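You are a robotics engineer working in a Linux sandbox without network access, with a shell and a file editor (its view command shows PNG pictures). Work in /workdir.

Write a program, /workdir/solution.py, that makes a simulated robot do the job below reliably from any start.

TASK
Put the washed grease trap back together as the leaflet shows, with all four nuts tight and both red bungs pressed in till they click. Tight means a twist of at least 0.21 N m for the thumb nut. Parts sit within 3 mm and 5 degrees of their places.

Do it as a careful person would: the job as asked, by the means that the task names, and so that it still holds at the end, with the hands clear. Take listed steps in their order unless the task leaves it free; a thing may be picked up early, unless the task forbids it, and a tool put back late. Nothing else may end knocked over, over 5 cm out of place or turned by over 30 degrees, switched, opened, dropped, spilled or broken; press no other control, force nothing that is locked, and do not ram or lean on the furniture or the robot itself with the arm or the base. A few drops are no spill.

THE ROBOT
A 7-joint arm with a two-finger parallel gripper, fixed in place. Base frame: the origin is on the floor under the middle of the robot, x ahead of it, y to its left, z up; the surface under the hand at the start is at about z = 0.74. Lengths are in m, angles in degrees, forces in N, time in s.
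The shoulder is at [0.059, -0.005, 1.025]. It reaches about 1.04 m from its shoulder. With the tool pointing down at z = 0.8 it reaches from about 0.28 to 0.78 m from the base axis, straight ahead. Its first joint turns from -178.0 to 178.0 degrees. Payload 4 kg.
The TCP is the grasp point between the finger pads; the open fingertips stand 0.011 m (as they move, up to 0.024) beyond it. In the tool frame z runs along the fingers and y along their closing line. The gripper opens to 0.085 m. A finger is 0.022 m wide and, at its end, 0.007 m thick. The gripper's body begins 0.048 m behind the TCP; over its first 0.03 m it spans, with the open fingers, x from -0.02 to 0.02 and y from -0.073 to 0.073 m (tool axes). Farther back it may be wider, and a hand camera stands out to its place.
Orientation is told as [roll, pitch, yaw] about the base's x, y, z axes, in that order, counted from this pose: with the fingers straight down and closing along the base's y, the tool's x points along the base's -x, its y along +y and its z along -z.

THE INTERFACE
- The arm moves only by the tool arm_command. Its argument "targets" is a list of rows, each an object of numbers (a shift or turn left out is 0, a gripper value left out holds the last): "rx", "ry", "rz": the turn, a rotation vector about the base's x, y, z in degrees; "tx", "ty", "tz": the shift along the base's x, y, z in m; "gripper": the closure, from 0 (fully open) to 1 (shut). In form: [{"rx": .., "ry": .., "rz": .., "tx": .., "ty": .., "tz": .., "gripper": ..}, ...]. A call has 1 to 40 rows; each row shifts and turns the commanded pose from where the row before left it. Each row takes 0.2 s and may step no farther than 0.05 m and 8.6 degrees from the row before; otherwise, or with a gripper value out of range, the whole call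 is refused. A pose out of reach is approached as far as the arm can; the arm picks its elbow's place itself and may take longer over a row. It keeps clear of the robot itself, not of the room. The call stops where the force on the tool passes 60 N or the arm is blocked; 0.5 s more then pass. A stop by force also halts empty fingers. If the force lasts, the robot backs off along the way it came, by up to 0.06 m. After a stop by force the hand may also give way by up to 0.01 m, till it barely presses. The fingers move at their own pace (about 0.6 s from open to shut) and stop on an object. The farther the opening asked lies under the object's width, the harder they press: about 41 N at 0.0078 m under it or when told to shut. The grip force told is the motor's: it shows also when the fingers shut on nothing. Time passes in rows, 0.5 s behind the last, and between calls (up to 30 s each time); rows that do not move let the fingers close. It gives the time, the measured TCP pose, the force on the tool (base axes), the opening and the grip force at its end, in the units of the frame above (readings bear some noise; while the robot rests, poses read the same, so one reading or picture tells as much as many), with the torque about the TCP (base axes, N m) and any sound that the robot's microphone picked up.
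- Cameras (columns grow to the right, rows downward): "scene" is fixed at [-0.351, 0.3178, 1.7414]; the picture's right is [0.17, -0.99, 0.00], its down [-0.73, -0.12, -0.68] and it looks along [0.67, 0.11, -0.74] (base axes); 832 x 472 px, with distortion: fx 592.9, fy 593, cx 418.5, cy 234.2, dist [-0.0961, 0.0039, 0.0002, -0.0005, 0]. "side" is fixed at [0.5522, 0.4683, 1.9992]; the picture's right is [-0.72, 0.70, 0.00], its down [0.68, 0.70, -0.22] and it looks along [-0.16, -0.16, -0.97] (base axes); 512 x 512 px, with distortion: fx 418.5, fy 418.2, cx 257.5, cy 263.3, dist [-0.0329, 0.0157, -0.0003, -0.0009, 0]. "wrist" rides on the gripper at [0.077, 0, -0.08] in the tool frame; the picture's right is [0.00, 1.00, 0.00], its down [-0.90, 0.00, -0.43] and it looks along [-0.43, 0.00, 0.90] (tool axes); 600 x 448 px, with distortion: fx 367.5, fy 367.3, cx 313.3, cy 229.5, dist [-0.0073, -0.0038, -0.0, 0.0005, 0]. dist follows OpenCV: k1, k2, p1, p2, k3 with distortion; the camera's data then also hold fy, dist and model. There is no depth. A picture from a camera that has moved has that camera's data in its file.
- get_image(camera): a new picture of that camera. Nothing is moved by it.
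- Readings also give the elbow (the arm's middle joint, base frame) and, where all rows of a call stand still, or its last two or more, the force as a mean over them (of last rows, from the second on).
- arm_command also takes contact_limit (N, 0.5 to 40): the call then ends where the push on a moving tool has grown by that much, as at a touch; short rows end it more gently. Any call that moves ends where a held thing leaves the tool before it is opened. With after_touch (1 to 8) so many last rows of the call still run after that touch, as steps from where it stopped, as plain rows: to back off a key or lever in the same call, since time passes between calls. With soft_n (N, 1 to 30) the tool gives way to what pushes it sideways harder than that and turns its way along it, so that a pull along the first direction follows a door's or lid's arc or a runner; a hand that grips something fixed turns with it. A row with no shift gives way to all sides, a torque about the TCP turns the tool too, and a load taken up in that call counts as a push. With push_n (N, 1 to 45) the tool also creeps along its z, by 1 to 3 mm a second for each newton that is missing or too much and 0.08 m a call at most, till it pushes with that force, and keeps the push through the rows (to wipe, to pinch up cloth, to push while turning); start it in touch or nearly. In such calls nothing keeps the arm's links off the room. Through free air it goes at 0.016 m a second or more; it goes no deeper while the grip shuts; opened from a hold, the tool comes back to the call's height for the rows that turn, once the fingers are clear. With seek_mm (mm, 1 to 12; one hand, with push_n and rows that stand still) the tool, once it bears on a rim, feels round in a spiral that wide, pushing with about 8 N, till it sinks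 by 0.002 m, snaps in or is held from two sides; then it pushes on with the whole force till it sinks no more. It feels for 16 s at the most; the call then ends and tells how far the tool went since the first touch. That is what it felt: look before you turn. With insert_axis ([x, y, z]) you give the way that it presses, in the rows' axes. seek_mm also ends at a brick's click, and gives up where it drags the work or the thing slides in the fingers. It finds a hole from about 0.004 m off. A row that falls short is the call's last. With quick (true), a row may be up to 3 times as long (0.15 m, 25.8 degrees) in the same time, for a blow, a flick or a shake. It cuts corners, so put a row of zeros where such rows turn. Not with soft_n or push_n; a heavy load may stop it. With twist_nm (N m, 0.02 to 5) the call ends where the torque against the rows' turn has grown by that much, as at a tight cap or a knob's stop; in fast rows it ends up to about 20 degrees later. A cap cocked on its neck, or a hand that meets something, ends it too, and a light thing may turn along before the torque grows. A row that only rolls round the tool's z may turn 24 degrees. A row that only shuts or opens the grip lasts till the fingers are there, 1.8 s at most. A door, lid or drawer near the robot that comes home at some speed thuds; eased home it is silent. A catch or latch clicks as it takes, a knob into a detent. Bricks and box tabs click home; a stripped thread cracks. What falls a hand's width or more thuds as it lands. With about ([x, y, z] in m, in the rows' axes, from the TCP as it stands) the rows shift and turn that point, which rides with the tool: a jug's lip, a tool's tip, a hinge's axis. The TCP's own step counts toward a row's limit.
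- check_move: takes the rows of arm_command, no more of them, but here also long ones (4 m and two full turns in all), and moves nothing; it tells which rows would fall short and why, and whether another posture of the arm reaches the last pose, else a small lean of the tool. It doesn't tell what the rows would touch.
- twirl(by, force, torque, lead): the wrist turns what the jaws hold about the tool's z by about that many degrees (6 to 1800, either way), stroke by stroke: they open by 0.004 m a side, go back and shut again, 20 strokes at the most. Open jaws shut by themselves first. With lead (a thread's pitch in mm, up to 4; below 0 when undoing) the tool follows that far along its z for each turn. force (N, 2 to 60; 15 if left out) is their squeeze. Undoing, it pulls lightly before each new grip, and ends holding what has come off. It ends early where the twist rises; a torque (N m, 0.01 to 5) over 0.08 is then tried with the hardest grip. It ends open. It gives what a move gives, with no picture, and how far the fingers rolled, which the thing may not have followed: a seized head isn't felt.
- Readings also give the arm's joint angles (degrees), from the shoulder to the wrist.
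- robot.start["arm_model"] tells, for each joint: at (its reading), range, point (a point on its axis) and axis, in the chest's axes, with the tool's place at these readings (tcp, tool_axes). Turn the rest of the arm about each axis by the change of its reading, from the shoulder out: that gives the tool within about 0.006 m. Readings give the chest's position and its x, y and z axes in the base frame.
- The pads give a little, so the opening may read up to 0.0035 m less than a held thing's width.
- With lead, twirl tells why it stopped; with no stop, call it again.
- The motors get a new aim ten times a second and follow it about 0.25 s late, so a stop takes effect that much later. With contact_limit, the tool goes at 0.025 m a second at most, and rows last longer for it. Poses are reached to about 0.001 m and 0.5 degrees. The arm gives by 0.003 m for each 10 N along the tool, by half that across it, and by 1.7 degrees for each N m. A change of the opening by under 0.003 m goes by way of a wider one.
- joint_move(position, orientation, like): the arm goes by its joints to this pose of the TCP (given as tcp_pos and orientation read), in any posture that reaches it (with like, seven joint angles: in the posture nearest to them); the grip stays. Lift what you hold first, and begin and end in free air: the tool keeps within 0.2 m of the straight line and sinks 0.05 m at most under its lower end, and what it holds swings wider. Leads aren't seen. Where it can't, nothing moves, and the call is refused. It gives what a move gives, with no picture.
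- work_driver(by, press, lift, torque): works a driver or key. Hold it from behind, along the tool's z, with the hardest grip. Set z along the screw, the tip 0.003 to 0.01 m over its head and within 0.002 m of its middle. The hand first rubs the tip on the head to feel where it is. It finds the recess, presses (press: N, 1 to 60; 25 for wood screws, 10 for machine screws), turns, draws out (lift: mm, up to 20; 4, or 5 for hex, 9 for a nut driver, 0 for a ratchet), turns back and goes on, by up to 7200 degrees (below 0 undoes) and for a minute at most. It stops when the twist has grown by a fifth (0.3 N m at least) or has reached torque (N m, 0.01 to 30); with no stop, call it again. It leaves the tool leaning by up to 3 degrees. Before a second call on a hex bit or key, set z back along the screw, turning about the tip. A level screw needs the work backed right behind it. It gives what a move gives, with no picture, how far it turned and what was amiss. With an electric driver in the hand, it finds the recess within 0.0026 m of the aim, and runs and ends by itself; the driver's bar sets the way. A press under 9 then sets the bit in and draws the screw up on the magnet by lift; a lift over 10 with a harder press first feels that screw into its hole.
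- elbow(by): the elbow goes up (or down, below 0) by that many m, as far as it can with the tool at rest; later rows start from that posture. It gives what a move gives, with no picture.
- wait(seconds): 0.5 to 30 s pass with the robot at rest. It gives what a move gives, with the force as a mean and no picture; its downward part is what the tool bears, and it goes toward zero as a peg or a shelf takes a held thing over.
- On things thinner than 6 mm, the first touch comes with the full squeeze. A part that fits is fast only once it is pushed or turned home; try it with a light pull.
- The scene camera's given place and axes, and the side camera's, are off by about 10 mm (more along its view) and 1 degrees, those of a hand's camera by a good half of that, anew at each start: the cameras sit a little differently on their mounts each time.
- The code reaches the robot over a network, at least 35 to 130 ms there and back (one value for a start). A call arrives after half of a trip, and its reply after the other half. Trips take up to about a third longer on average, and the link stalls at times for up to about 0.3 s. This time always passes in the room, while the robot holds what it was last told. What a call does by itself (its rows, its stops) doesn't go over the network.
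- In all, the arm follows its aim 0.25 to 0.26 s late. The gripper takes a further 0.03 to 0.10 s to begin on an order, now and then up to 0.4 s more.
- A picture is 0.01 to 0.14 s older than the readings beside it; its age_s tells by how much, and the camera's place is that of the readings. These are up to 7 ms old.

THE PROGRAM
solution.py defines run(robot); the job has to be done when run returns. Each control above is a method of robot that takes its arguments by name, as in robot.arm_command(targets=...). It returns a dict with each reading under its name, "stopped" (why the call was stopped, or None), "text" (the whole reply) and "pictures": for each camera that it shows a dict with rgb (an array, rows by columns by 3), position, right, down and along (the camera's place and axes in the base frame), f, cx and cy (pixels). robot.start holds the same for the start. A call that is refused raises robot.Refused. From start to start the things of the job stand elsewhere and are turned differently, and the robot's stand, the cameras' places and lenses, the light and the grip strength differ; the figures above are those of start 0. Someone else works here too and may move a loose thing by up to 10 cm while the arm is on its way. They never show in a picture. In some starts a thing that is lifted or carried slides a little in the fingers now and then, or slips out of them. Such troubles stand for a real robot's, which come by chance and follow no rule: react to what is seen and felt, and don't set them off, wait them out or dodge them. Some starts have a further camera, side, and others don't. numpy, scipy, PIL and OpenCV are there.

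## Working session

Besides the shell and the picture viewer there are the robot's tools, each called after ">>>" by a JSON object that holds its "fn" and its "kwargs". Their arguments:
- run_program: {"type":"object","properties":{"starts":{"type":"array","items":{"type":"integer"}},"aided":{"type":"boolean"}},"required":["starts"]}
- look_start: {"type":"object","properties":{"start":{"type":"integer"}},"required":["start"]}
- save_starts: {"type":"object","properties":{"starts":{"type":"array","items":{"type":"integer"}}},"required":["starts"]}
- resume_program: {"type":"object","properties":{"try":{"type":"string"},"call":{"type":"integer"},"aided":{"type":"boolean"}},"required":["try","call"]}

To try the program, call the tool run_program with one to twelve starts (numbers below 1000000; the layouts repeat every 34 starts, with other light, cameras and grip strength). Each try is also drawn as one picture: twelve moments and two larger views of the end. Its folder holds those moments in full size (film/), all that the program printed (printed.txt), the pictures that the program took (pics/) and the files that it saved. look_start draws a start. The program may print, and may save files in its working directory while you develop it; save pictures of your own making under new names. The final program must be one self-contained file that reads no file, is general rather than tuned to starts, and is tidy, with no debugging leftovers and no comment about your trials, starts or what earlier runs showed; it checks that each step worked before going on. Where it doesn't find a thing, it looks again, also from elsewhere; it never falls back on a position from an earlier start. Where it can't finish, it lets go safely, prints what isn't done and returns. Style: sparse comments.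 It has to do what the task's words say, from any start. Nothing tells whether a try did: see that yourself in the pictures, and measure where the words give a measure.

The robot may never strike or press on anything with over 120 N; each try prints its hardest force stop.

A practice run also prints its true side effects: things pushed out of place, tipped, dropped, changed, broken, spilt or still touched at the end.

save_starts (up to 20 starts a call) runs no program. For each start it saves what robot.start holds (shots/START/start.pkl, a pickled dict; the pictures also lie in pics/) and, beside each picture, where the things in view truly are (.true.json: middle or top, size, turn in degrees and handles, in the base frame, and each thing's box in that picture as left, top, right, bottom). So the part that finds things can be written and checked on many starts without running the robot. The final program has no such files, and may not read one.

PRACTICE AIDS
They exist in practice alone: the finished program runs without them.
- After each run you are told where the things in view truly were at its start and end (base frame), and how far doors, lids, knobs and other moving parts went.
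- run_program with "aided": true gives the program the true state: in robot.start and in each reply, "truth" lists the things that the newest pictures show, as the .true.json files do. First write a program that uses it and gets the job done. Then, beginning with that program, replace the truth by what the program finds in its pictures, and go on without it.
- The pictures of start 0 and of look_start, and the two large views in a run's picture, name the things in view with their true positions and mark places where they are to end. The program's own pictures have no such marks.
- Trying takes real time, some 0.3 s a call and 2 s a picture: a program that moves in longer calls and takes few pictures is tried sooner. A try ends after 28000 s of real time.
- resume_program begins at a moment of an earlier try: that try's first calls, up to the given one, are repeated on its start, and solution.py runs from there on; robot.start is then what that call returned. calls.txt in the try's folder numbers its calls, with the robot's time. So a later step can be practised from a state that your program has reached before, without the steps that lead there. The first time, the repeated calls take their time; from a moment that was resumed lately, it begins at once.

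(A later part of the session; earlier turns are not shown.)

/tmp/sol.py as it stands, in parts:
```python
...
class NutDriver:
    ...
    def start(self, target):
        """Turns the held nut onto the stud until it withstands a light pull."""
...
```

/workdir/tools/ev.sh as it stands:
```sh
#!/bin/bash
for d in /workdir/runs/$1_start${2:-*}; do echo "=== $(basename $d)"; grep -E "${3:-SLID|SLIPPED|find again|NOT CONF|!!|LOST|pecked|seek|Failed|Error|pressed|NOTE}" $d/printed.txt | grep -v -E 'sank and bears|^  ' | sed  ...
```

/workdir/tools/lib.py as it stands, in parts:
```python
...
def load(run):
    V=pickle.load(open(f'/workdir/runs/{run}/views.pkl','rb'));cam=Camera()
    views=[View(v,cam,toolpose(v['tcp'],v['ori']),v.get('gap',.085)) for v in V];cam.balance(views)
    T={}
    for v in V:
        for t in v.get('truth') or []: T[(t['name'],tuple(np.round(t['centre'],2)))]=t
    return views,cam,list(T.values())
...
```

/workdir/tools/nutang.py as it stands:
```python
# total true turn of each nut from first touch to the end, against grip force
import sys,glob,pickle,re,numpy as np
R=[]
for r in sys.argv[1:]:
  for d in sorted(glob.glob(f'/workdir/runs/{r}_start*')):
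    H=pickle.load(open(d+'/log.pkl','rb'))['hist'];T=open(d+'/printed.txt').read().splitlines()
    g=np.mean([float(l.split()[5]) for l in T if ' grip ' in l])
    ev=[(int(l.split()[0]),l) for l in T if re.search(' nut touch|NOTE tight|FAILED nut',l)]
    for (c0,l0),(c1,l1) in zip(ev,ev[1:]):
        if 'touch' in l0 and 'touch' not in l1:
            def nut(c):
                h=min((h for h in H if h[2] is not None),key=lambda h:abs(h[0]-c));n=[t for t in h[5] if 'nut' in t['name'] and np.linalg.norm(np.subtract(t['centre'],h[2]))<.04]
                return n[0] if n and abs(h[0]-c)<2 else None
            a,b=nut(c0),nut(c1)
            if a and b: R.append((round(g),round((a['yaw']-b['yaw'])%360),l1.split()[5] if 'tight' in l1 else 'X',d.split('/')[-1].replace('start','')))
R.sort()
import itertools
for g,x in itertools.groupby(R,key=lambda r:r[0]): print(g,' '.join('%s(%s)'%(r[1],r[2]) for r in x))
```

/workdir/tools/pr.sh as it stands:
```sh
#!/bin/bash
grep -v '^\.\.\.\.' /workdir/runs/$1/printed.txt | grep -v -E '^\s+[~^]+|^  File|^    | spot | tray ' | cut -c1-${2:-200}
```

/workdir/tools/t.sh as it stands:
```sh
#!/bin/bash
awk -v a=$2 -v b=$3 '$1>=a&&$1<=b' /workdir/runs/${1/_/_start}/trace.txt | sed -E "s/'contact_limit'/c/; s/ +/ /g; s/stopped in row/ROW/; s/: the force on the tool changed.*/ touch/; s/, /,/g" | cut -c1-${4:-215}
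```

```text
...................................................................................................................................................................................................................................................................................................................................................................................................................................................................................................................................................................................................................................................................................................................................................................................................................................................................................................................................................................................................................................................................................................................................................................................................................................................................................................................................................................................................................................................................................................................................................................................................................................................................................................................................................................................................................................................................................................................................................................................................................................................................................................................................................................................................................................................................................................................................................................................................................................................................................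................................................................
837 v148 1656s END left 0 real 2.03e+03 cpu 164

start 45: the program ran to its end; ended at 1551 s after 721 calls; force stops 0; side effects: none; picture: runs/029_start45/film.png
truly, at the start (base frame, m): grease trap tank middle [0.301, -0.435, 0.808], turned -135.0 degrees; strainer basket middle [0.016, -0.56, 0.794], turned -45.0 degrees; slotted black baffle middle [0.11, -0.65, 0.795], turned -45.0 degrees; blue weir baffle middle [0.077, -0.617, 0.795], turned -45.0 degrees; orange outlet baffle middle [0.144, -0.684, 0.795], turned -45.0 degrees; enzyme cartridge middle [-0.094, -0.726, 0.784], turned -28.0 degrees; white standpipe middle [0.282, -0.632, 0.773], turned -124.0 degrees; grey trap bell middle [-0.078, -0.541, 0.777], turned -40.0 degrees; grease trap lid middle [0.656, -0.162, 0.777], turned 134.0 degrees; nylon collar middle [0.153, -0.268, 0.748], turned -35.0 degrees; nylon collar middle [0.069, -0.403, 0.748], turned -51.0 degrees; nylon collar middle [0.235, -0.132, 0.744], turned 5.0 degrees; nylon collar middle [0.129, -0.235, 0.744], turned -163.0 degrees; thumb nut middle [0.212, -0.25, 0.751], turned 145.0 degrees; thumb nut middle [0.233, -0.313, 0.751], turned -91.0 degrees; thumb nut middle [0.35, -0.551, 0.747], turned 137.0 degrees
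truly, at the end (base frame, m): grease trap tank middle [0.3, -0.435, 0.808], turned -135.0 degrees; strainer basket middle [0.364, -0.374, 0.797], turned 45.0 degrees; slotted black baffle middle [0.332, -0.402, 0.798], turned 45.0 degrees; blue weir baffle middle [0.299, -0.438, 0.798], turned 45.0 degrees; orange outlet baffle middle [0.265, -0.471, 0.798], turned 45.0 degrees; enzyme cartridge middle [0.316, -0.42, 0.791], turned -9.0 degrees; white standpipe middle [0.237, -0.498, 0.78], turned 176.0 degrees; grey trap bell middle [0.237, -0.498, 0.812], turned -101.0 degrees; grease trap lid middle [0.3, -0.435, 0.878], turned 45.0 degrees; nylon collar middle [0.237, -0.575, 0.864], turned 74.0 degrees; nylon collar middle [0.363, -0.294, 0.864], turned -8.0 degrees; nylon collar middle [0.161, -0.497, 0.864], turned 4.0 degrees; nylon collar middle [0.44, -0.373, 0.864], turned -162.0 degrees; thumb nut middle [0.363, -0.295, 0.876], turned 84.0 degrees; thumb nut middle [0.16, -0.497, 0.876], turned 10.0 degrees; thumb nut middle [0.238, -0.575, 0.876], turned 35.0 degrees
..................................................................................................................................................................................................................................................................................................................................................................................................................................................................................................................................................................................................................................................................................................................................................................................................................................................................................................................................................................................................................................................................................................................................................................................................................................................................................................................................................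.................................................................................................................................................................................................................................................................................................................................................................................................................................................................................................................................................................................................................................................................................................................................................................................................................................................................................................................................................................................................................................................................................................................................................................................................
721 v144 1551s END left 0 real 1.95e+03 cpu 244

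start 46: the program ran to its end; ended at 1755 s after 1047 calls; force stops 0; side effects: none; picture: runs/029_start46/film.png
truly, at the start (base frame, m): grease trap tank middle [0.412, 0.579, 0.808], turned -47.0 degrees; strainer basket middle [0.525, 0.263, 0.794], turned 45.0 degrees; slotted black baffle middle [0.614, 0.357, 0.795], turned 45.0 degrees; blue weir baffle middle [0.581, 0.324, 0.795], turned 45.0 degrees; orange outlet baffle middle [0.649, 0.391, 0.795], turned 45.0 degrees; enzyme cartridge middle [0.502, 0.135, 0.788], turned -177.0 degrees; white standpipe middle [0.749, 0.444, 0.773], turned 41.0 degrees; grey trap bell middle [0.649, 0.053, 0.773], turned 56.0 degrees; grease trap lid middle [0.079, 0.851, 0.777], turned -38.0 degrees; nylon collar middle [0.251, 0.325, 0.744], turned -61.0 degrees; nylon collar middle [0.2, 0.564, 0.748], turned 36.0 degrees; nylon collar middle [0.359, 0.31, 0.748], turned -38.0 degrees; nylon collar middle [0.317, 0.414, 0.748], turned 63.0 degrees; thumb nut middle [0.219, 0.365, 0.747], turned -71.0 degrees; thumb nut middle [0.212, 0.508, 0.751], turned 71.0 degrees; thumb nut middle [0.372, 0.369, 0.751], turned -88.0 degrees
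truly, at the end (base frame, m): grease trap tank middle [0.411, 0.577, 0.808], turned -47.0 degrees; strainer basket middle [0.351, 0.645, 0.797], turned 133.0 degrees; slotted black baffle middle [0.379, 0.61, 0.798], turned 133.0 degrees; blue weir baffle middle [0.414, 0.575, 0.798], turned 133.0 degrees; orange outlet baffle middle [0.445, 0.541, 0.798], turned 133.0 degrees; enzyme cartridge middle [0.396, 0.592, 0.791], turned -159.0 degrees; white standpipe middle [0.472, 0.512, 0.78], turned -31.0 degrees; grey trap bell middle [0.473, 0.511, 0.812], turned 103.0 degrees; grease trap lid middle [0.411, 0.578, 0.878], turned -47.0 degrees; nylon collar middle [0.354, 0.719, 0.864], turned -152.0 degrees; nylon collar middle [0.548, 0.51, 0.864], turned 144.0 degrees; nylon collar middle [0.468, 0.435, 0.864], turned -50.0 degrees; nylon collar middle [0.273, 0.645, 0.864], turned 61.0 degrees; thumb nut middle [0.548, 0.51, 0.876], turned -163.0 degrees; thumb nut middle [0.273, 0.645, 0.876], turned -64.0 degrees; thumb nut middle [0.354, 0.72, 0.876], turned -142.0 degrees
..................................................................................................................................................................................................................................................................................................................................................................................................................................................................................................................................................................................................................................................................................................................................................................................................................................................................................................................................................................................................................................................................................................................................................................................................................................................................................................................................................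...............................................................................................................................................................................................................................................................................................................................................................................................................................................................................................................................................................................................................................................................................................................................................................................................................................................................................................................................................................................................................................................................................................................................................................................................
1047 v153 1755s END left 0 real 1.99e+03 cpu 93.2

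start 47: the program ran to its end; ended at 1810 s after 925 calls; force stops 0; side effects: none; picture: runs/029_start47/film.png
truly, at the start (base frame, m): grease trap tank middle [0.507, 0.493, 0.808], turned 57.0 degrees; strainer basket middle [0.595, 0.121, 0.794], turned 45.0 degrees; slotted black baffle middle [0.685, 0.216, 0.795], turned 45.0 degrees; blue weir baffle middle [0.652, 0.182, 0.795], turned 45.0 degrees; orange outlet baffle middle [0.719, 0.25, 0.795], turned 45.0 degrees; enzyme cartridge middle [0.653, 0.362, 0.784], turned -73.0 degrees; white standpipe middle [0.57, 0.024, 0.777], turned -65.0 degrees; grey trap bell middle [0.854, 0.078, 0.773], turned -39.0 degrees; grease trap lid middle [0.31, 0.654, 0.777], turned -129.0 degrees; nylon collar middle [0.393, 0.286, 0.748], turned -85.0 degrees; nylon collar middle [0.361, 0.254, 0.748], turned 30.0 degrees; nylon collar middle [0.328, 0.305, 0.748], turned -96.0 degrees; nylon collar middle [0.397, 0.226, 0.748], turned 16.0 degrees; thumb nut middle [0.383, 0.126, 0.747], turned 150.0 degrees; thumb nut middle [0.33, 0.358, 0.751], turned 134.0 degrees; thumb nut middle [0.287, 0.393, 0.751], turned 3.0 degrees
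truly, at the end (base frame, m): grease trap tank middle [0.507, 0.494, 0.808], turned 57.0 degrees; strainer basket middle [0.458, 0.419, 0.797], turned 56.0 degrees; slotted black baffle middle [0.482, 0.455, 0.798], turned 57.0 degrees; blue weir baffle middle [0.508, 0.498, 0.798], turned 56.0 degrees; orange outlet baffle middle [0.534, 0.536, 0.798], turned 57.0 degrees; enzyme cartridge middle [0.495, 0.476, 0.791], turned -72.0 degrees; white standpipe middle [0.556, 0.568, 0.78], turned -48.0 degrees; grey trap bell middle [0.556, 0.569, 0.812], turned 6.0 degrees; grease trap lid middle [0.506, 0.495, 0.878], turned -123.0 degrees; nylon collar middle [0.382, 0.405, 0.864], turned 36.0 degrees; nylon collar middle [0.539, 0.644, 0.864], turned 95.0 degrees; nylon collar middle [0.474, 0.344, 0.864], turned -124.0 degrees; nylon collar middle [0.631, 0.584, 0.864], turned 97.0 degrees; thumb nut middle [0.474, 0.344, 0.876], turned 43.0 degrees; thumb nut middle [0.631, 0.583, 0.876], turned -58.0 degrees; thumb nut middle [0.539, 0.643, 0.876], turned -88.0 degrees
..........................................................................................................................................................................................................................................................................................................................................................................................................................................................................................................................................................................................................................................................................................................................................................................................................................................................................................................................................................................................................................................................................................................................................................................................................................................................................................................................................................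.........................................................................................................................................................................................................................................................................................................................................................................................................................................................................................................................................................................................................................................................................................................................................................................................................................................................................................................................................................................................................................................................................................................................................................................................
925 v154 1810s END left 0 real 2.13e+03 cpu 138

start 48: the program ran to its end; ended at 1781 s after 751 calls; force stops 0; side effects: none; picture: runs/029_start48/film.png
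truly, at the start (base frame, m): grease trap tank middle [0.484, 0.443, 0.808], turned -48.0 degrees; strainer basket middle [0.621, 0.153, 0.794], turned 47.0 degrees; slotted black baffle middle [0.708, 0.25, 0.795], turned 47.0 degrees; blue weir baffle middle [0.676, 0.216, 0.795], turned 47.0 degrees; orange outlet baffle middle [0.741, 0.285, 0.795], turned 47.0 degrees; enzyme cartridge middle [0.787, 0.016, 0.784], turned 54.0 degrees; white standpipe middle [0.58, 0.0, 0.773], turned -26.0 degrees; grey trap bell middle [0.646, 0.034, 0.777], turned -43.0 degrees; grease trap lid middle [0.16, 0.72, 0.776], turned -95.0 degrees; nylon collar middle [0.325, 0.191, 0.744], turned 155.0 degrees; nylon collar middle [0.257, 0.441, 0.748], turned -150.0 degrees; nylon collar middle [0.202, 0.331, 0.744], turned -41.0 degrees; nylon collar middle [0.235, 0.28, 0.744], turned 132.0 degrees; thumb nut middle [0.361, 0.162, 0.747], turned 145.0 degrees; thumb nut middle [0.401, 0.332, 0.751], turned 47.0 degrees; thumb nut middle [0.302, 0.41, 0.751], turned -132.0 degrees
truly, at the end (base frame, m): grease trap tank middle [0.483, 0.443, 0.808], turned -47.0 degrees; strainer basket middle [0.423, 0.508, 0.797], turned 133.0 degrees; slotted black baffle middle [0.453, 0.477, 0.798], turned 133.0 degrees; blue weir baffle middle [0.487, 0.44, 0.798], turned 133.0 degrees; orange outlet baffle middle [0.517, 0.406, 0.798], turned 133.0 degrees; enzyme cartridge middle [0.469, 0.459, 0.791], turned 81.0 degrees; grey trap bell middle [0.544, 0.377, 0.812], turned -126.0 degrees; grease trap lid middle [0.483, 0.444, 0.878], turned -47.0 degrees; nylon collar middle [0.54, 0.301, 0.864], turned -177.0 degrees; nylon collar middle [0.621, 0.375, 0.864], turned 138.0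 degrees; nylon collar middle [0.346, 0.511, 0.864], turned -43.0 degrees; nylon collar middle [0.427, 0.585, 0.864], turned 129.0 degrees; thumb nut middle [0.346, 0.511, 0.876], turned 76.0 degrees; thumb nut middle [0.272, 0.331, 0.758], turned -8.0 degrees; thumb nut middle [0.62, 0.375, 0.876], turned 50.0 degrees; thumb nut middle [0.427, 0.585, 0.876], turned -123.0 degrees
................................................................................................................................................................................................................................................................................................................................................................................................................................................................................................................................................................................................................................................................................................................................................................................................................................................................................................................................................................................................................................................................................................................................................................................................................................................................................................................................................................................................................................................................................................................................................................................................................................................................................................................................................................................................................................................................................................................................................................................................................................................................................................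...................................................................................................................................................................................................................................................................................................................................................................................................................................................
751 v204 1781s END left 3 real 2.04e+03 cpu 436

start 49: the program ran to its end; ended at 1672 s after 749 calls; force stops 0; side effects: none; picture: runs/029_start49/film.png
truly, at the start (base frame, m): grease trap tank middle [0.364, 0.442, 0.808], turned -45.0 degrees; strainer basket middle [0.509, 0.113, 0.794], turned 154.0 degrees; slotted black baffle middle [0.619, 0.243, 0.795], turned 59.0 degrees; blue weir baffle middle [0.594, 0.202, 0.795], turned 59.0 degrees; orange outlet baffle middle [0.643, 0.284, 0.795], turned 59.0 degrees; enzyme cartridge middle [0.466, 0.558, 0.784], turned -65.0 degrees; white standpipe middle [0.617, 0.149, 0.777], turned -134.0 degrees; grey trap bell middle [0.589, 0.053, 0.777], turned 113.0 degrees; grease trap lid middle [0.075, 0.756, 0.777], turned -43.0 degrees; nylon collar middle [0.041, 0.466, 0.744], turned -8.0 degrees; nylon collar middle [0.298, 0.194, 0.748], turned 7.0 degrees; nylon collar middle [0.363, 0.242, 0.748], turned -109.0 degrees; nylon collar middle [0.379, 0.062, 0.744], turned -105.0 degrees; thumb nut middle [0.157, 0.365, 0.751], turned -164.0 degrees; thumb nut middle [0.265, 0.335, 0.751], turned -45.0 degrees; thumb nut middle [0.212, 0.378, 0.751], turned 48.0 degrees
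truly, at the end (base frame, m): grease trap tank middle [0.364, 0.441, 0.808], turned -45.0 degrees; strainer basket middle [0.303, 0.506, 0.797], turned 135.0 degrees; slotted black baffle middle [0.332, 0.474, 0.798], turned 135.0 degrees; blue weir baffle middle [0.368, 0.439, 0.798], turned 135.0 degrees; orange outlet baffle middle [0.399, 0.405, 0.798], turned 135.0 degrees; enzyme cartridge middle [0.349, 0.456, 0.791], turned -65.0 degrees; white standpipe middle [0.427, 0.377, 0.78], turned -55.0 degrees; grey trap bell middle [0.427, 0.378, 0.812], turned 73.0 degrees; grease trap lid middle [0.363, 0.441, 0.878], turned -45.0 degrees; nylon collar middle [0.224, 0.504, 0.864], turned -9.0 degrees; nylon collar middle [0.503, 0.378, 0.864], turned 3.0 degrees; nylon collar middle [0.425, 0.301, 0.864], turned -108.0 degrees; nylon collar middle [0.303, 0.582, 0.864], turned -85.0 degrees; thumb nut middle [0.224, 0.504, 0.876], turned 104.0 degrees; thumb nut middle [0.303, 0.582, 0.876], turned 134.0 degrees; thumb nut middle [0.504, 0.378, 0.876], turned -124.0 degrees
...................................................................................................................................................................................................................................................................................................................................................................................................................................................................................................................................................................................................................................................................................................................................................................................................................................................................................................................................................................................................................................................................................................................................................................................................................................................................................................................................................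................................................................................................................................................................................................................................................................................................................................................................................................................................................................................................................................................................................................................................................................................................................................................................................................................................................................................................................................................................................................................................................................................................................................................................................................
749 v137 1672s END left 0 real 1.99e+03 cpu 134

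start 50: the program ran to its end; ended at 1481 s after 748 calls; force stops 0; side effects: none; picture: runs/029_start50/film.png
truly, at the start (base frame, m): grease trap tank middle [0.676, 0.033, 0.808], turned -89.0 degrees; strainer basket middle [0.557, -0.235, 0.794], turned 0.0 degrees; slotted black baffle middle [0.687, -0.232, 0.795], turned 0.0 degrees; blue weir baffle middle [0.64, -0.232, 0.795], turned 0.0 degrees; orange outlet baffle middle [0.735, -0.232, 0.795], turned 0.0 degrees; enzyme cartridge middle [0.417, -0.339, 0.784], turned 79.0 degrees; white standpipe middle [0.807, -0.099, 0.773], turned 122.0 degrees; grey trap bell middle [0.487, -0.335, 0.777], turned -90.0 degrees; grease trap lid middle [0.688, 0.419, 0.777], turned -147.0 degrees; nylon collar middle [0.421, 0.118, 0.744], turned -43.0 degrees; nylon collar middle [0.415, -0.079, 0.744], turned -144.0 degrees; nylon collar middle [0.422, -0.023, 0.744], turned 80.0 degrees; nylon collar middle [0.406, 0.173, 0.744], turned 169.0 degrees; thumb nut middle [0.483, 0.13, 0.751], turned -123.0 degrees; thumb nut middle [0.413, 0.034, 0.747], turned 125.0 degrees; thumb nut middle [0.477, 0.02, 0.751], turned -116.0 degrees
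truly, at the end (base frame, m): grease trap tank middle [0.676, 0.033, 0.808], turned -89.0 degrees; strainer basket middle [0.675, 0.123, 0.797], turned 92.0 degrees; slotted black baffle middle [0.674, 0.079, 0.798], turned 91.0 degrees; blue weir baffle middle [0.675, 0.029, 0.798], turned 91.0 degrees; orange outlet baffle middle [0.678, -0.017, 0.798], turned 91.0 degrees; enzyme cartridge middle [0.676, 0.054, 0.791], turned 91.0 degrees; white standpipe middle [0.678, -0.056, 0.78], turned 53.0 degrees; grey trap bell middle [0.679, -0.056, 0.812], turned -158.0 degrees; grease trap lid middle [0.676, 0.033, 0.878], turned -89.0 degrees; nylon collar middle [0.623, -0.111, 0.864], turned -43.0 degrees; nylon collar middle [0.728, 0.178, 0.864], turned -142.0 degrees; nylon collar middle [0.734, -0.108, 0.864], turned 77.0 degrees; nylon collar middle [0.617, 0.175, 0.864], turned 170.0 degrees; thumb nut middle [0.618, 0.175, 0.876], turned 108.0 degrees; thumb nut middle [0.728, 0.177, 0.876], turned 36.0 degrees; thumb nut middle [0.734, -0.109, 0.876], turned 100.0 degrees
.................................................................................................................................................................................................................................................................................................................................................................................................................................................................................................................................................................................................................................................................................................................................................................................................................................................................................................................................................................................................................................................................................................................................................................................................................................................................................................................................................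.................................................................................................................................................................................................................................................................................................................................................................................................................................................................................................................................................................................................................................................................................................................................................................................................................................................................................................................................................................................................................................................................................................................................................................................................
748 v137 1481s END left 0 real 1.74e+03 cpu 84.6

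start 51: the program ran to its end; ended at 1380 s after 702 calls; force stops 0; side effects: none; picture: runs/029_start51/film.png
truly, at the start (base frame, m): grease trap tank middle [0.462, 0.466, 0.808], turned -50.0 degrees; strainer basket middle [0.627, 0.135, 0.794], turned 45.0 degrees; slotted black baffle middle [0.65, 0.251, 0.795], turned 45.0 degrees; blue weir baffle middle [0.617, 0.218, 0.795], turned 45.0 degrees; orange outlet baffle middle [0.684, 0.285, 0.795], turned 45.0 degrees; enzyme cartridge middle [0.796, 0.375, 0.784], turned -76.0 degrees; white standpipe middle [0.642, -0.069, 0.773], turned -113.0 degrees; grey trap bell middle [0.754, 0.05, 0.773], turned -98.0 degrees; grease trap lid middle [0.197, 0.749, 0.777], turned -92.0 degrees; nylon collar middle [0.259, 0.257, 0.744], turned -165.0 degrees; nylon collar middle [0.211, 0.297, 0.744], turned -65.0 degrees; nylon collar middle [0.27, 0.344, 0.748], turned -35.0 degrees; nylon collar middle [0.32, 0.264, 0.748], turned -137.0 degrees; thumb nut middle [0.34, 0.172, 0.747], turned -27.0 degrees; thumb nut middle [0.364, 0.345, 0.751], turned 48.0 degrees; thumb nut middle [0.177, 0.332, 0.747], turned -80.0 degrees
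truly, at the end (base frame, m): grease trap tank middle [0.462, 0.467, 0.808], turned -50.0 degrees; strainer basket middle [0.402, 0.536, 0.797], turned 130.0 degrees; slotted black baffle middle [0.431, 0.502, 0.798], turned 130.0 degrees; blue weir baffle middle [0.465, 0.464, 0.798], turned 130.0 degrees; orange outlet baffle middle [0.494, 0.428, 0.798], turned 130.0 degrees; enzyme cartridge middle [0.448, 0.482, 0.791], turned -71.0 degrees; white standpipe middle [0.52, 0.398, 0.78], turned -157.0 degrees; grey trap bell middle [0.52, 0.398, 0.812], turned -122.0 degrees; grease trap lid middle [0.462, 0.468, 0.878], turned -50.0 degrees; nylon collar middle [0.41, 0.611, 0.864], turned 81.0 degrees; nylon collar middle [0.513, 0.323, 0.864], turned -89.0 degrees; nylon collar middle [0.327, 0.54, 0.864], turned -29.0 degrees; nylon collar middle [0.597, 0.393, 0.864], turned -143.0 degrees; thumb nut middle [0.411, 0.611, 0.876], turned -121.0 degrees; thumb nut middle [0.513, 0.322, 0.876], turned -179.0 degrees; thumb nut middle [0.327, 0.54, 0.876], turned 178.0 degrees
..................................................................................................................................................................................................................................................................................................................................................................................................................................................................................................................................................................................................................................................................................................................................................................................................................................................................................................................................................................................................................................................................................................................................................................................................................................................................................................................................................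................................................................................................................................................................................................................................................................................................................................................................................................................................................................................................................................................................................................................................................................................................................................................................................................................................................................................................................................................................................................................................................................................................................................................................................................
702 v131 1380s END left 0 real 1.67e+03 cpu 81.1
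```

```bash
cd /workdir; export OMP_NUM_THREADS=1 OPENBLAS_NUM_THREADS=1; python3 tools/nutang.py 029 2>&1 | cut -c1-200; tools/ev.sh 029 '*' 'SLIPPED|find again|NOT CONF|!!|LOST|Failed|Error|NOTE [^t]|Not |EXC' | grep -v "heard: snap" | cut -c1-150
```

```text
18 175(0.000) 176(0.000) 176(0.1)
19 176(0.000) 176(0.000) 176(0.1)
20 173(0.2) 177(0.000) 178(0.000)
29 173(0.000) 176(0.000) 183(0.000)
30 174(0.000) 177(0.000) 177(0.1)
31 175(0.000) 175(0.1) 177(0.000) 177(0.1) 181(0.000)
32 176(0.000) 176(0.000) 179(0.000)
36 175(0.000) 177(0.000) 178(0.000) 179(0.000) 179(0.1) 180(0.000) 181(0.1) 182(0.1) 213(0.1)
38 176(0.1) 181(0.1) 181(0.1)
=== 029_start40
1 v-1 1s !!  stopped in row 4: the arm was blocked (forearm on the robot's body) [-0.2 0.1 0.7] 85.1
8 v2 18s !!  stopped in row 20: the arm was blocked (forearm on the robot's body) [0.000 0.3 0.7] 85.1
10 v2 21s NOTE unwound [57.1 14.7 2 70.3 -0.6 95.1 1]
307 v77 514s NOTE fault it cannot be put in place the way it is held <err -0.4 0.0 0.3 t0>
317 v78 529s find again collar
344 v88 608s find again collar
348 v90 613s NOTE chosen DRAG 45.7 [-20.3 -8.42 0.000] [0.382 0.382 0.749] 0.000
359 v90 667s find again collar
670 v127 1412s NOTE chosen DRAG 24.5 [-22 0.000 0.000] [0.403 0.336 0.752] 0.000
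677 v127 1461s find again nut
=== 029_start41
298 v89 456s NOTE chosen DRAG 28.2 [-20.3 -8.42 0.000] [0.337 0.36 0.749] 0.000
305 v89 479s find again collar
=== 029_start42
=== 029_start43
177 v34 280s NOTE fault it does not go in <err -4.8 -3.1 5.1 t6>
214 v36 328s find again orange baffle
383 v85 565s NOTE chosen DRAG 24.8 [15.6 -15.6 0.000] [0.269 0.422 0.749] 0.000
393 v85 595s find again collar
417 v94 630s NOTE chosen DRAG 28.6 [20.3 8.42 0.000] [0.222 0.363 0.749] 0.000
427 v94 656s find again collar
=== 029_start44
90 v27 167s NOTE fault it slipped out of the fingers <err 6.4 -11.7 52.0 t0>
92 v27 170s find again bell
317 v94 523s NOTE fault it slipped out of the fingers <err -1.2 3.1 10.1 t18>
319 v94 525s find again nut
676 v124 1312s NOTE chosen DRAG 24.4 [-22 0.000 0.000] [0.398 0.36 0.753] 0.000
683 v124 1359s find again nut
=== 029_start45
25 v9 54s NOTE unwound [-49.9 14.8 6.4 70.1 -1.4 95.3 1.6]
307 v92 493s NOTE chosen DRAG 28.2 [-0.000 -22 0.000] [0.152 -0.268 0.749] 0.000
313 v92 512s find again collar
572 v122 1217s NOTE chosen DRAG 26.8 [-22 0.000 0.000] [0.233 -0.313 0.752] 0.000
581 v122 1267s find again nut
=== 029_start46
=== 029_start47
296 v75 463s NOTE fault it cannot be put in place the way it is held <err -0.1 -0.2 0.3 t0>
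307 v76 479s find again collar
696 v123 1353s NOTE via None chosen 39.7 tilt 8 [-8.38 0.000 26.7] 45.5 [0.33 0.359 0.753] 0.000
713 v128 1409s find again nut
887 v146 1747s find again bung
=== 029_start48
534 v114 1165s NOTE fault it slipped out of the fingers <far>
536 v114 1168s find again nut
543 v117 1180s NOTE chosen DRAG 123 [-22 0.000 0.000] [0.364 0.373 0.752] 177
549 v117 1227s find again nut
556 v120 1238s NOTE via 90.0 chosen 110 tilt -50 [-10.6 0.000 -9.87] 34.5 [0.344 0.373 0.751] 180
570 v124 1274s !!  stopped in row 9: the held thing left the tool [0.1 0.3 -0.4] 18.4
570 v124 1274s NOTE fault it slipped out of the fingers <far>
572 v124 1277s find again nut
576 v126 1282s NOTE gone bung [0.321 0.314 0.744] 0.103
581 v128 1295s NOTE via -30.0 chosen 63.6 tilt 11 [19.3 0.000 17.7] 45.5 [0.272 0.331 0.758] 89.6
584 v129 1332s find again nut
638 v155 1478s NOTE fault it is nowhere to be seen None
653 v161 1515s NOTE via 30.0 chosen 66.4 tilt -19 [-19.4 0.000 16.5] 34.5 [0.272 0.331 0.758] 89.2
657 v162 1556s find again nut
750 v204 1778s NOTE fault it is nowhere to be seen None
Not done (nut: it is nowhere to be seen). Still to fit: nut, bung, bung.
=== 029_start49
311 v85 484s NOTE chosen DRAG 27.7 [15.6 15.6 0.000] [0.297 0.195 0.749] 0.000
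321 v85 507s find again collar
=== 029_start50
714 v129 1427s find again bung
=== 029_start51
```

```bash
cd /workdir; tools/t.sh 029_40 1 16 | cut -c1-200; python3 - <<'E'
import pickle,glob,numpy as np
for s in range(34):
    st=pickle.load(open(f'/workdir/shots/{s}/start.pkl','rb'));print(s,st['tcp_pos'],st['orientation'],np.round(st['joint angles']).astype(int),st['elbow'])
E
tools/pr.sh 029_start48 | awk '$1>=528 && $1<=700' | cut -c1-150 | head -90
```

```text
1 1.3 n4 p[0.0333,0.426,1.0973] miss[ 0.6 0.4 -52.7] [ 0. 0. -0.1] F[-0.2 0.1 0.7] T[0.01,0.04,0.02] g85.1/0 j[92 16 -2 79 1 86 86] ROW 4: the arm was blocked (forearm on the robot's body); the comman
2 6.5 n23 p[0.4375,0.1838,1.1874] miss[ 0.2 -0.3 -2.6] [-0.1 0.3 -0.1] F[ 0.13 -0.28 0.5 ] T[-0.02,0.01,0.01] g85.1/0 j[ 41 16 23 63 -6 103 126] 
4 9.7 n12 p[0.2926,0.3494,1.1891] miss[-2.1 1.2 -0.9] [-0.1 -0.2 0.1] F[-0.07 0.17 -0.34] T[0.01,-0.04,-0.01] g85.1/0 j[ 63 16 11 62 -3 103 122] 
6 12.9 n12 p[0.0898,0.4194,1.1905] miss[0.6 0.3 0.5] [ 0.1 0. -0.1] F[-0.12 0.38 0.12] T[0.01,-0.02,-0.01] g85.1/0 j[ 84 16 -2 61 1 103 120] 
8 17.6 n35 p[0.0916,0.4185,1.1896] miss[ 2.4 -0.6 -0.4] [-0.000e+00 1.000e-01 1.034e+02] F[0. 0.3 0.7] T[0.01,-0.03,0.02] g85.1/0 j[ 97 16 17 62 -5 103 -12] ROW 20: the arm was blocked (forearm on the
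9 18.4 n1 p[0.0914,0.4186,1.1897] miss[-0.2 0.1 0.1] [0. 0. 0.] F[0.11 0.06 0.01] T[0.02,0.01,-0.04] g85.1/0 j[ 97 16 17 62 -5 103 -12] 
11 24.8 n16 p[0.0893,0.4193,1.1901] miss[0.1 0.2 0.1] [-0.2 -0.1 -0.3] F[-0.18 0. 0.02] T[0.0,0.02,0.0] g85.1/0 j[ 89 16 4 61 -1 103 -119] 
13 28.0 n12 p[0.294,0.3482,1.1902] miss[-0.7 -0. 0.2] [-0.1 0.3 -0.5] F[ 0.41 -0.06 0.19] T[0.02,0.03,-0.02] g85.1/0 j[ 66 16 16 62 -4 103 -116] 
15 31.2 n12 p[0.4375,0.184,1.1895] miss[ 0.2 -0.1 -0.5] [-0.1 0. -0.4] F[ 0.22 -0.11 -0.22] T[0.05,0.0,-0.04] g85.1/0 j[ 46 16 30 62 -8 103 -113] 
0 [0.3924, 0.1444, 1.0246] [0.0, 0.0, 0.0] [-15  14 -47 100  11  71 145] [0.1521, -0.0352, 1.4345]
1 [0.4617, -0.1889, 1.0507] [0.0, 0.0, 0.0] [   0   21   37   84  -12   80 -143] [0.2148, -0.0066, 1.4164]
2 [0.2506, 0.3853, 1.0868] [0.0, 0.0, 0.0] [ 62  16  -1  80   0  84 116] [0.1191, 0.1026, 1.4282]
3 [0.4503, 0.0925, 1.0569] [0.0, 0.0, 0.0] [-31  25 -65  88  22  82 144] [0.2005, -0.0957, 1.411]
4 [0.4585, 0.0338, 1.1191] [0.0, 0.0, 0.0] [-43  32 -85  78  32  97 143] [0.2123, -0.159, 1.3851]
5 [0.0787, 0.3678, 1.0771] [0.0, 0.0, 0.0] [86  8 -1 92  0 80 93] [0.0694, 0.0589, 1.4421]
6 [-0.0051, 0.3763, 1.0784] [0.0, 0.0, 0.0] [97 10 -4 90  1 81 80] [0.0573, 0.071, 1.4389]
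7 [0.0575, 0.3719, 1.1138] [0.0, 0.0, 0.0] [89  8 -2 85  0 87 90] [0.0662, 0.055, 1.4413]
8 [0.4565, -0.1617, 1.1045] [0.0, 0.0, 0.0] [  -1   16   30   78   -8   88 -150] [0.1824, -0.0083, 1.4271]
9 [0.3432, 0.3055, 1.0552] [0.0, 0.0, 0.0] [ 48  15   1  87   0  78 133] [0.1375, 0.0773, 1.4313]
10 [0.1583, 0.4316, 1.0428] [0.0, 0.0, 0.0] [ 73  19  -5  84   2  77 101] [0.1043, 0.1333, 1.4229]
11 [0.0653, -0.4551, 1.051] [0.0, 0.0, 0.0] [-89  20   0  80   0  79 -90] [0.054, -0.1458, 1.4197]
12 [0.4255, 0.1742, 1.1142] [0.0, 0.0, 0.0] [  1  15 -33  79   8  88 147] [0.168, -0.0051, 1.4322]
13 [0.3928, 0.3269, 1.107] [0.0, 0.0, 0.0] [ 45  21   1  69   0  90 136] [0.173, 0.1031, 1.4136]
14 [0.457, 0.052, 1.0949] [0.0, 0.0, -0.1] [-41  36 -89  82  36  96 136] [0.2374, -0.1684, 1.3712]
15 [0.1874, 0.4199, 1.0261] [0.0, 0.0, 0.0] [ 73  19   0  87   0  74 107] [0.1056, 0.1286, 1.4239]
16 [0.3431, 0.3062, 1.1071] [0.0, 0.0, 0.0] [ 48  14   1  79   0  87 133] [0.1318, 0.0739, 1.4339]
17 [0.0415, 0.374, 1.0685] [0.0, 0.0, 0.0] [93  9  0 92  0 79 87] [0.0629, 0.0651, 1.4424]
18 [0.3897, 0.2436, 1.1309] [0.0, 0.0, 0.0] [ 34  13  -3  76   1  91 143] [0.1418, 0.0511, 1.4369]
19 [0.2347, 0.3953, 1.0582] [0.0, 0.0, 0.0] [ 65  17  -1  84   0  79 114] [0.1165, 0.1097, 1.4272]
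20 [0.352, 0.2956, 1.0435] [0.1, 0.0, 0.0] [ 39  16  -8  89   2  76 133] [0.1506, 0.0682, 1.4288]
21 [0.0287, 0.4588, 1.0339] [0.0, 0.0, 0.0] [93 22 -1 82  0 77 86] [0.0568, 0.1537, 1.4159]
22 [0.0365, 0.4583, 1.0376] [0.0, 0.0, 0.0] [92 21 -1 82  0 77 87] [0.0594, 0.153, 1.4176]
23 [0.4005, 0.2084, 1.1076] [-0.1, -0.1, 0.0] [  3  15 -38  81  10  87 139] [0.1661, 0.0004, 1.4311]
24 [0.0311, 0.3751, 1.1047] [0.0, 0.0, 0.0] [94  9  0 86  0 85 86] [0.0596, 0.062, 1.4409]
25 [0.0119, 0.3762, 1.0907] [0.0, 0.0, 0.0] [97  9  0 88  0 83 83] [0.0594, 0.0677, 1.44]
26 [0.4803, 0.0814, 1.0818] [0.0, 0.0, 0.0] [-27  26 -59  80  22  87 149] [0.2168, -0.086, 1.4064]
27 [0.2582, 0.3803, 1.0328] [0.0, 0.0, 0.0] [ 62  17   0  88   0  74 118] [0.1227, 0.1086, 1.4254]
28 [0.3602, 0.2858, 1.0354] [0.0, 0.0, 0.0] [ 40  16  -5  90   1  74 135] [0.1483, 0.0674, 1.4293]
29 [0.4234, 0.1791, 1.0561] [0.0, 0.0, 0.0] [  0  17 -35  88  10  78 144] [0.1749, -0.0072, 1.429]
30 [0.0024, 0.3763, 1.0961] [0.0, 0.0, 0.0] [98  9 -1 87  0 84 81] [0.0582, 0.0699, 1.4399]
31 [0.3909, 0.2352, 1.131] [0.0, 0.0, 0.0] [ 28  13  -9  76   2  91 143] [0.1454, 0.0402, 1.4339]
32 [0.0879, 0.4512, 1.0696] [0.0, 0.0, 0.0] [90 19  6 78 -2 82 95] [0.0635, 0.1407, 1.4206]
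33 [0.0936, 0.3644, 1.0749] [0.0, 0.0, 0.0] [84  8  0 93  0 80 95] [0.071, 0.0547, 1.4438]
528 v112 1159s refine nut [0.136 0.315 0.000] 0.000 0.607 <err 0.1 0.3 0.5 t0>
530 v113 1161s refine nut [0.057 0.221 0.000] 0.000 0.569 <err 0.1 0.6 0.5 t0>
532 v114 1162s grip 27.7 29.6 34 <err 0.3 0.5 -0.5 t0>
534 v114 1165s NOTE fault it slipped out of the fingers <far>
536 v114 1168s find again nut
541 v116 1176s likeliest nut 2 0.507 [0.364 0.373 0.748] 0.000 <err -0.5 0.0 -3.2 t180>
541 v116 1176s examine [0.364 0.373 0.748]
543 v117 1180s likeliest nut 2 0.804 [0.364 0.373 0.752] 177 <err -0.4 -0.3 1.0 t180>
543 v117 1180s NOTE chosen DRAG 123 [-22 0.000 0.000] [0.364 0.373 0.752] 177
549 v117 1227s find again nut
554 v119 1235s likeliest nut 2 0.762 [0.344 0.373 0.749] 0.000 <err -0.3 -0.7 -1.5 t180>
554 v119 1235s examine [0.344 0.373 0.749]
556 v120 1238s likeliest nut 2 0.804 [0.344 0.373 0.751] 180 <err -0.2 -0.8 0.4 t180>
556 v120 1238s NOTE via 90.0 chosen 110 tilt -50 [-10.6 0.000 -9.87] 34.5 [0.344 0.373 0.751] 180
558 v121 1256s refine nut [-0.194 0.054 0.258] 180 0.588 <err -0.4 -0.8 0.6 t180>
560 v122 1258s refine nut [0.050 -0.036 0.000] 180 0.59 <err -0.4 -0.8 0.6 t180>
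562 v123 1260s refine nut [-0.044 0.009 0.000] 180 0.596 <err -0.4 -0.8 0.6 t180>
565 v124 1263s grip 27.4 34.1 54 <err -0.4 -0.4 -0.4 t180>
570 v124 1274s !!  stopped in row 9: the held thing left the tool; the commanded pose is now the measured one [0.1 0.3 -0.4] 18.4
570 v124 1274s NOTE fault it slipped out of the fingers <far>
572 v124 1277s find again nut
576 v126 1282s NOTE gone bung [0.321 0.314 0.744] 0.103
576 v126 1282s likeliest nut 2 0.218 [0.274 0.331 0.752] 0.000 <err 1.7 -0.2 -6.3 t90>
576 v126 1282s examine [0.268 0.333 0.749]
576 v126 1282s likeliest nut 2 0.452 [0.272 0.331 0.757] 90.2 <err -0.3 -0.4 -1.5 t90>
579 v127 1289s likeliest nut 3 0.503 [0.272 0.331 0.757] 90.6 <err 0.2 -0.4 -0.6 t90>
581 v128 1295s likeliest nut 4 0.486 [0.272 0.331 0.758] 89.6 <err 0.4 -0.3 -0.2 t90>
581 v128 1295s NOTE via -30.0 chosen 63.6 tilt 11 [19.3 0.000 17.7] 45.5 [0.272 0.331 0.758] 89.6
583 v129 1330s refine nut [-0.221 -0.524 0.768] 92.1 0.384 <err 0.2 -0.8 0.2 t90>
584 v129 1332s find again nut
589 v131 1339s likeliest nut 2 0.332 [0.272 0.33 0.758] 90.4 <err 0.2 -0.5 -0.3 t90>
589 v131 1339s examine [0.274 0.33 0.749]
591 v132 1342s likeliest nut 2 0.335 [0.272 0.331 0.759] 89.5 <err 0.2 -0.1 0.9 t90>
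593 v133 1346s likeliest nut 3 0.41 [0.272 0.333 0.758] 81.1 <err 0.5 1.9 -0.5 t90>
595 v134 1353s likeliest nut 4 0.392 [0.272 0.331 0.758] 89.6 <err 0.1 -0.3 0.2 t90>
599 v136 1364s likeliest nut 4 0.369 [0.272 0.331 0.758] 90.2 <err 0.2 -0.4 0.1 t90>
603 v138 1372s likeliest nut 6 0.403 [0.272 0.331 0.758] 90.1 <err 0.1 -0.4 0.2 t90>
607 v140 1380s likeliest nut 2 0.195 [0.268 0.337 0.751] 0.000 <err -3.8 6.4 -6.6 t90>
607 v140 1380s examine [0.267 0.333 0.749]
611 v142 1388s likeliest nut 2 0.503 [0.272 0.33 0.758] 92.4 <err 0.1 -0.8 0.0 t90>
613 v143 1392s likeliest nut 3 0.444 [0.272 0.331 0.758] 89.9 <err 0.1 -0.3 -0.1 t90>
615 v144 1398s likeliest nut 4 0.366 [0.272 0.331 0.758] 90.4 <err 0.2 -0.4 0.2 t90>
615 v144 1398s examine [0.54 0.382 0.866]
617 v145 1407s likeliest nut 2 0.000
621 v147 1424s likeliest nut 4 0.087 [0.376 0.284 0.868] 0.000 <far>
625 v149 1437s likeliest nut 6 0.087 [0.376 0.284 0.868] 0.000 <far>
629 v151 1451s likeliest nut 8 0.107 [0.374 0.284 0.866] 0.000 <far>
633 v153 1460s likeliest nut 10 0.000
638 v155 1478s likeliest nut 12 0.000
638 v155 1478s NOTE fault it is nowhere to be seen None
644 v157 1495s likeliest nut 2 0.255 [0.272 0.332 0.75] 0.000 <err -0.4 1.1 -7.7 t90>
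644 v157 1495s examine [0.275 0.329 0.749]
649 v159 1505s likeliest nut 2 0.493 [0.272 0.331 0.759] 88.3 <err 0.2 -0.2 1.1 t90>
651 v160 1510s likeliest nut 3 0.427 [0.272 0.331 0.759] 85.4 <err 0.4 0.2 1.3 t90>
653 v161 1515s likeliest nut 4 0.452 [0.272 0.331 0.758] 89.2 <err 0.3 -0.2 0.3 t90>
653 v161 1515s NOTE via 30.0 chosen 66.4 tilt -19 [-19.4 0.000 16.5] 34.5 [0.272 0.331 0.758] 89.2
656 v162 1554s refine nut [-0.173 0.117 -0.156] 90.1 0.348 <err -0.0 -0.1 0.0 t90>
657 v162 1556s find again nut
662 v164 1564s likeliest nut 2 0.416 [0.272 0.33 0.758] 89.9 <err 0.1 -0.6 0.3 t90>
662 v164 1564s examine [0.272 0.33 0.758]
664 v165 1566s likeliest nut 2 0.418 [0.272 0.33 0.758] 90.5 <err 0.1 -0.7 0.4 t90>
666 v166 1571s likeliest nut 3 0.384 [0.272 0.33 0.758] 90.6 <err 0.2 -0.6 -0.3 t90>
668 v167 1578s likeliest nut 4 0.387 [0.272 0.331 0.758] 89.7 <err 0.2 -0.3 -0.1 t90>
674 v169 1593s likeliest nut 4 0.359 [0.272 0.331 0.758] 89.9 <err 0.3 -0.4 -0.2 t90>
679 v171 1603s likeliest nut 6 0.365 [0.272 0.331 0.758] 90.5 <err 0.2 -0.5 -0.4 t90>
684 v173 1621s likeliest nut 2 0.26 [0.272 0.332 0.75] 0.000 <err 0.2 1.0 -7.6 t90>
684 v173 1621s examine [0.277 0.331 0.749]
689 v175 1635s likeliest nut 2 0.461 [0.272 0.33 0.758] 91 <err 0.1 -0.6 -0.0 t90>
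691 v176 1639s likeliest nut 3 0.395 [0.272 0.33 0.758] 91.4 <err 0.0 -0.7 0.4 t90>
693 v177 1647s likeliest nut 4 0.399 [0.272 0.331 0.758] 90.4 <err 0.0 -0.5 0.5 t90>
699 v179 1675s likeliest nut 4 0.000
```

```bash
cd /workdir; ls runs/029_start40 runs/029_start40/film | head -40; ls runs/029_start40/pics | head -5; head -12 runs/029_start40/calls.txt | cut -c1-200; grep -l "robot's body" runs/*/trace.txt; cat tools/zoom.py | head -20
```

```text
runs/029_start40:
calls.txt
film
film.png
log.pkl
pics
printed.txt
solution.py
trace.txt

runs/029_start40/film:
00_0s.png
01_53s.png
02_117s.png
03_185s.png
04_255s.png
05_398s.png
06_549s.png
07_849s.png
08_1005s.png
09_1249s.png
10_1459s.png
11_1782s.png
000_scene.json
000_scene.png
000_side.json
000_side.png
000_wrist.json
1 1.3 s arm_command
2 6.5 s arm_command
3 6.7 s get_image
4 9.7 s arm_command
5 9.8 s get_image
6 12.9 s arm_command
7 13.0 s get_image
8 17.6 s arm_command
9 18.4 s arm_command
10 21.0 s joint_move
11 24.8 s arm_command
12 24.9 s get_image
runs/017_start5/trace.txt
runs/021_start25/trace.txt
runs/021_start9/trace.txt
runs/029_start40/trace.txt
# zoom.py COLS half_mm x y z run:views ...   crops round a 3D point
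import sys;sys.path.insert(0,'/workdir/tools')
from lib import *
import os
ims=[];c=int(sys.argv[1]);half=float(sys.argv[2])*MM
for a in sys.argv[3:]:
    r,p,i=a.split(':');R=Run(r.replace('_','_start'));p=np.array(eval(p))
    for i in i.split(','):
        raw=i.endswith('r');i=int(i.rstrip('r'));v=R.view(i);u=v.pixels(p);h=half*367/norm(v.pose[:3,3]-p);z=150/h
        M=np.array([[z,0,150-u[0]*z],[0,z,150-u[1]*z]]);im=cv2.warpAffine(v.rgb[...,::-1].astype(np.uint8),M,(300,300),flags=cv2.INTER_CUBIC)
        if not raw:
            T=R.things(i)+R.held(i)
            for t in T:
                if len(t.shape.edges):
                    for q in v.pixels(v.outline(t)[0])[v.visible_edges(t,[o for o in T if o is not t])]: cv2.circle(im,tuple(np.round((M@[*q,1])*16).astype(int)),14,(255,0,255),-1,cv2.LINE_AA,4)
        cv2.putText(im,r+' v%d'%i,(5,15),0,.5,(255,0,0),1);ims.append(im)
ims+=[ims[0]*0]*(-len(ims)%c)
if os.path.exists('v/a.png'): os.remove('v/a.png')
cv2.imwrite('v/a.png',np.vstack([np.hstack(ims[k:k+c]) for k in range(0,len(ims),c)]))
```

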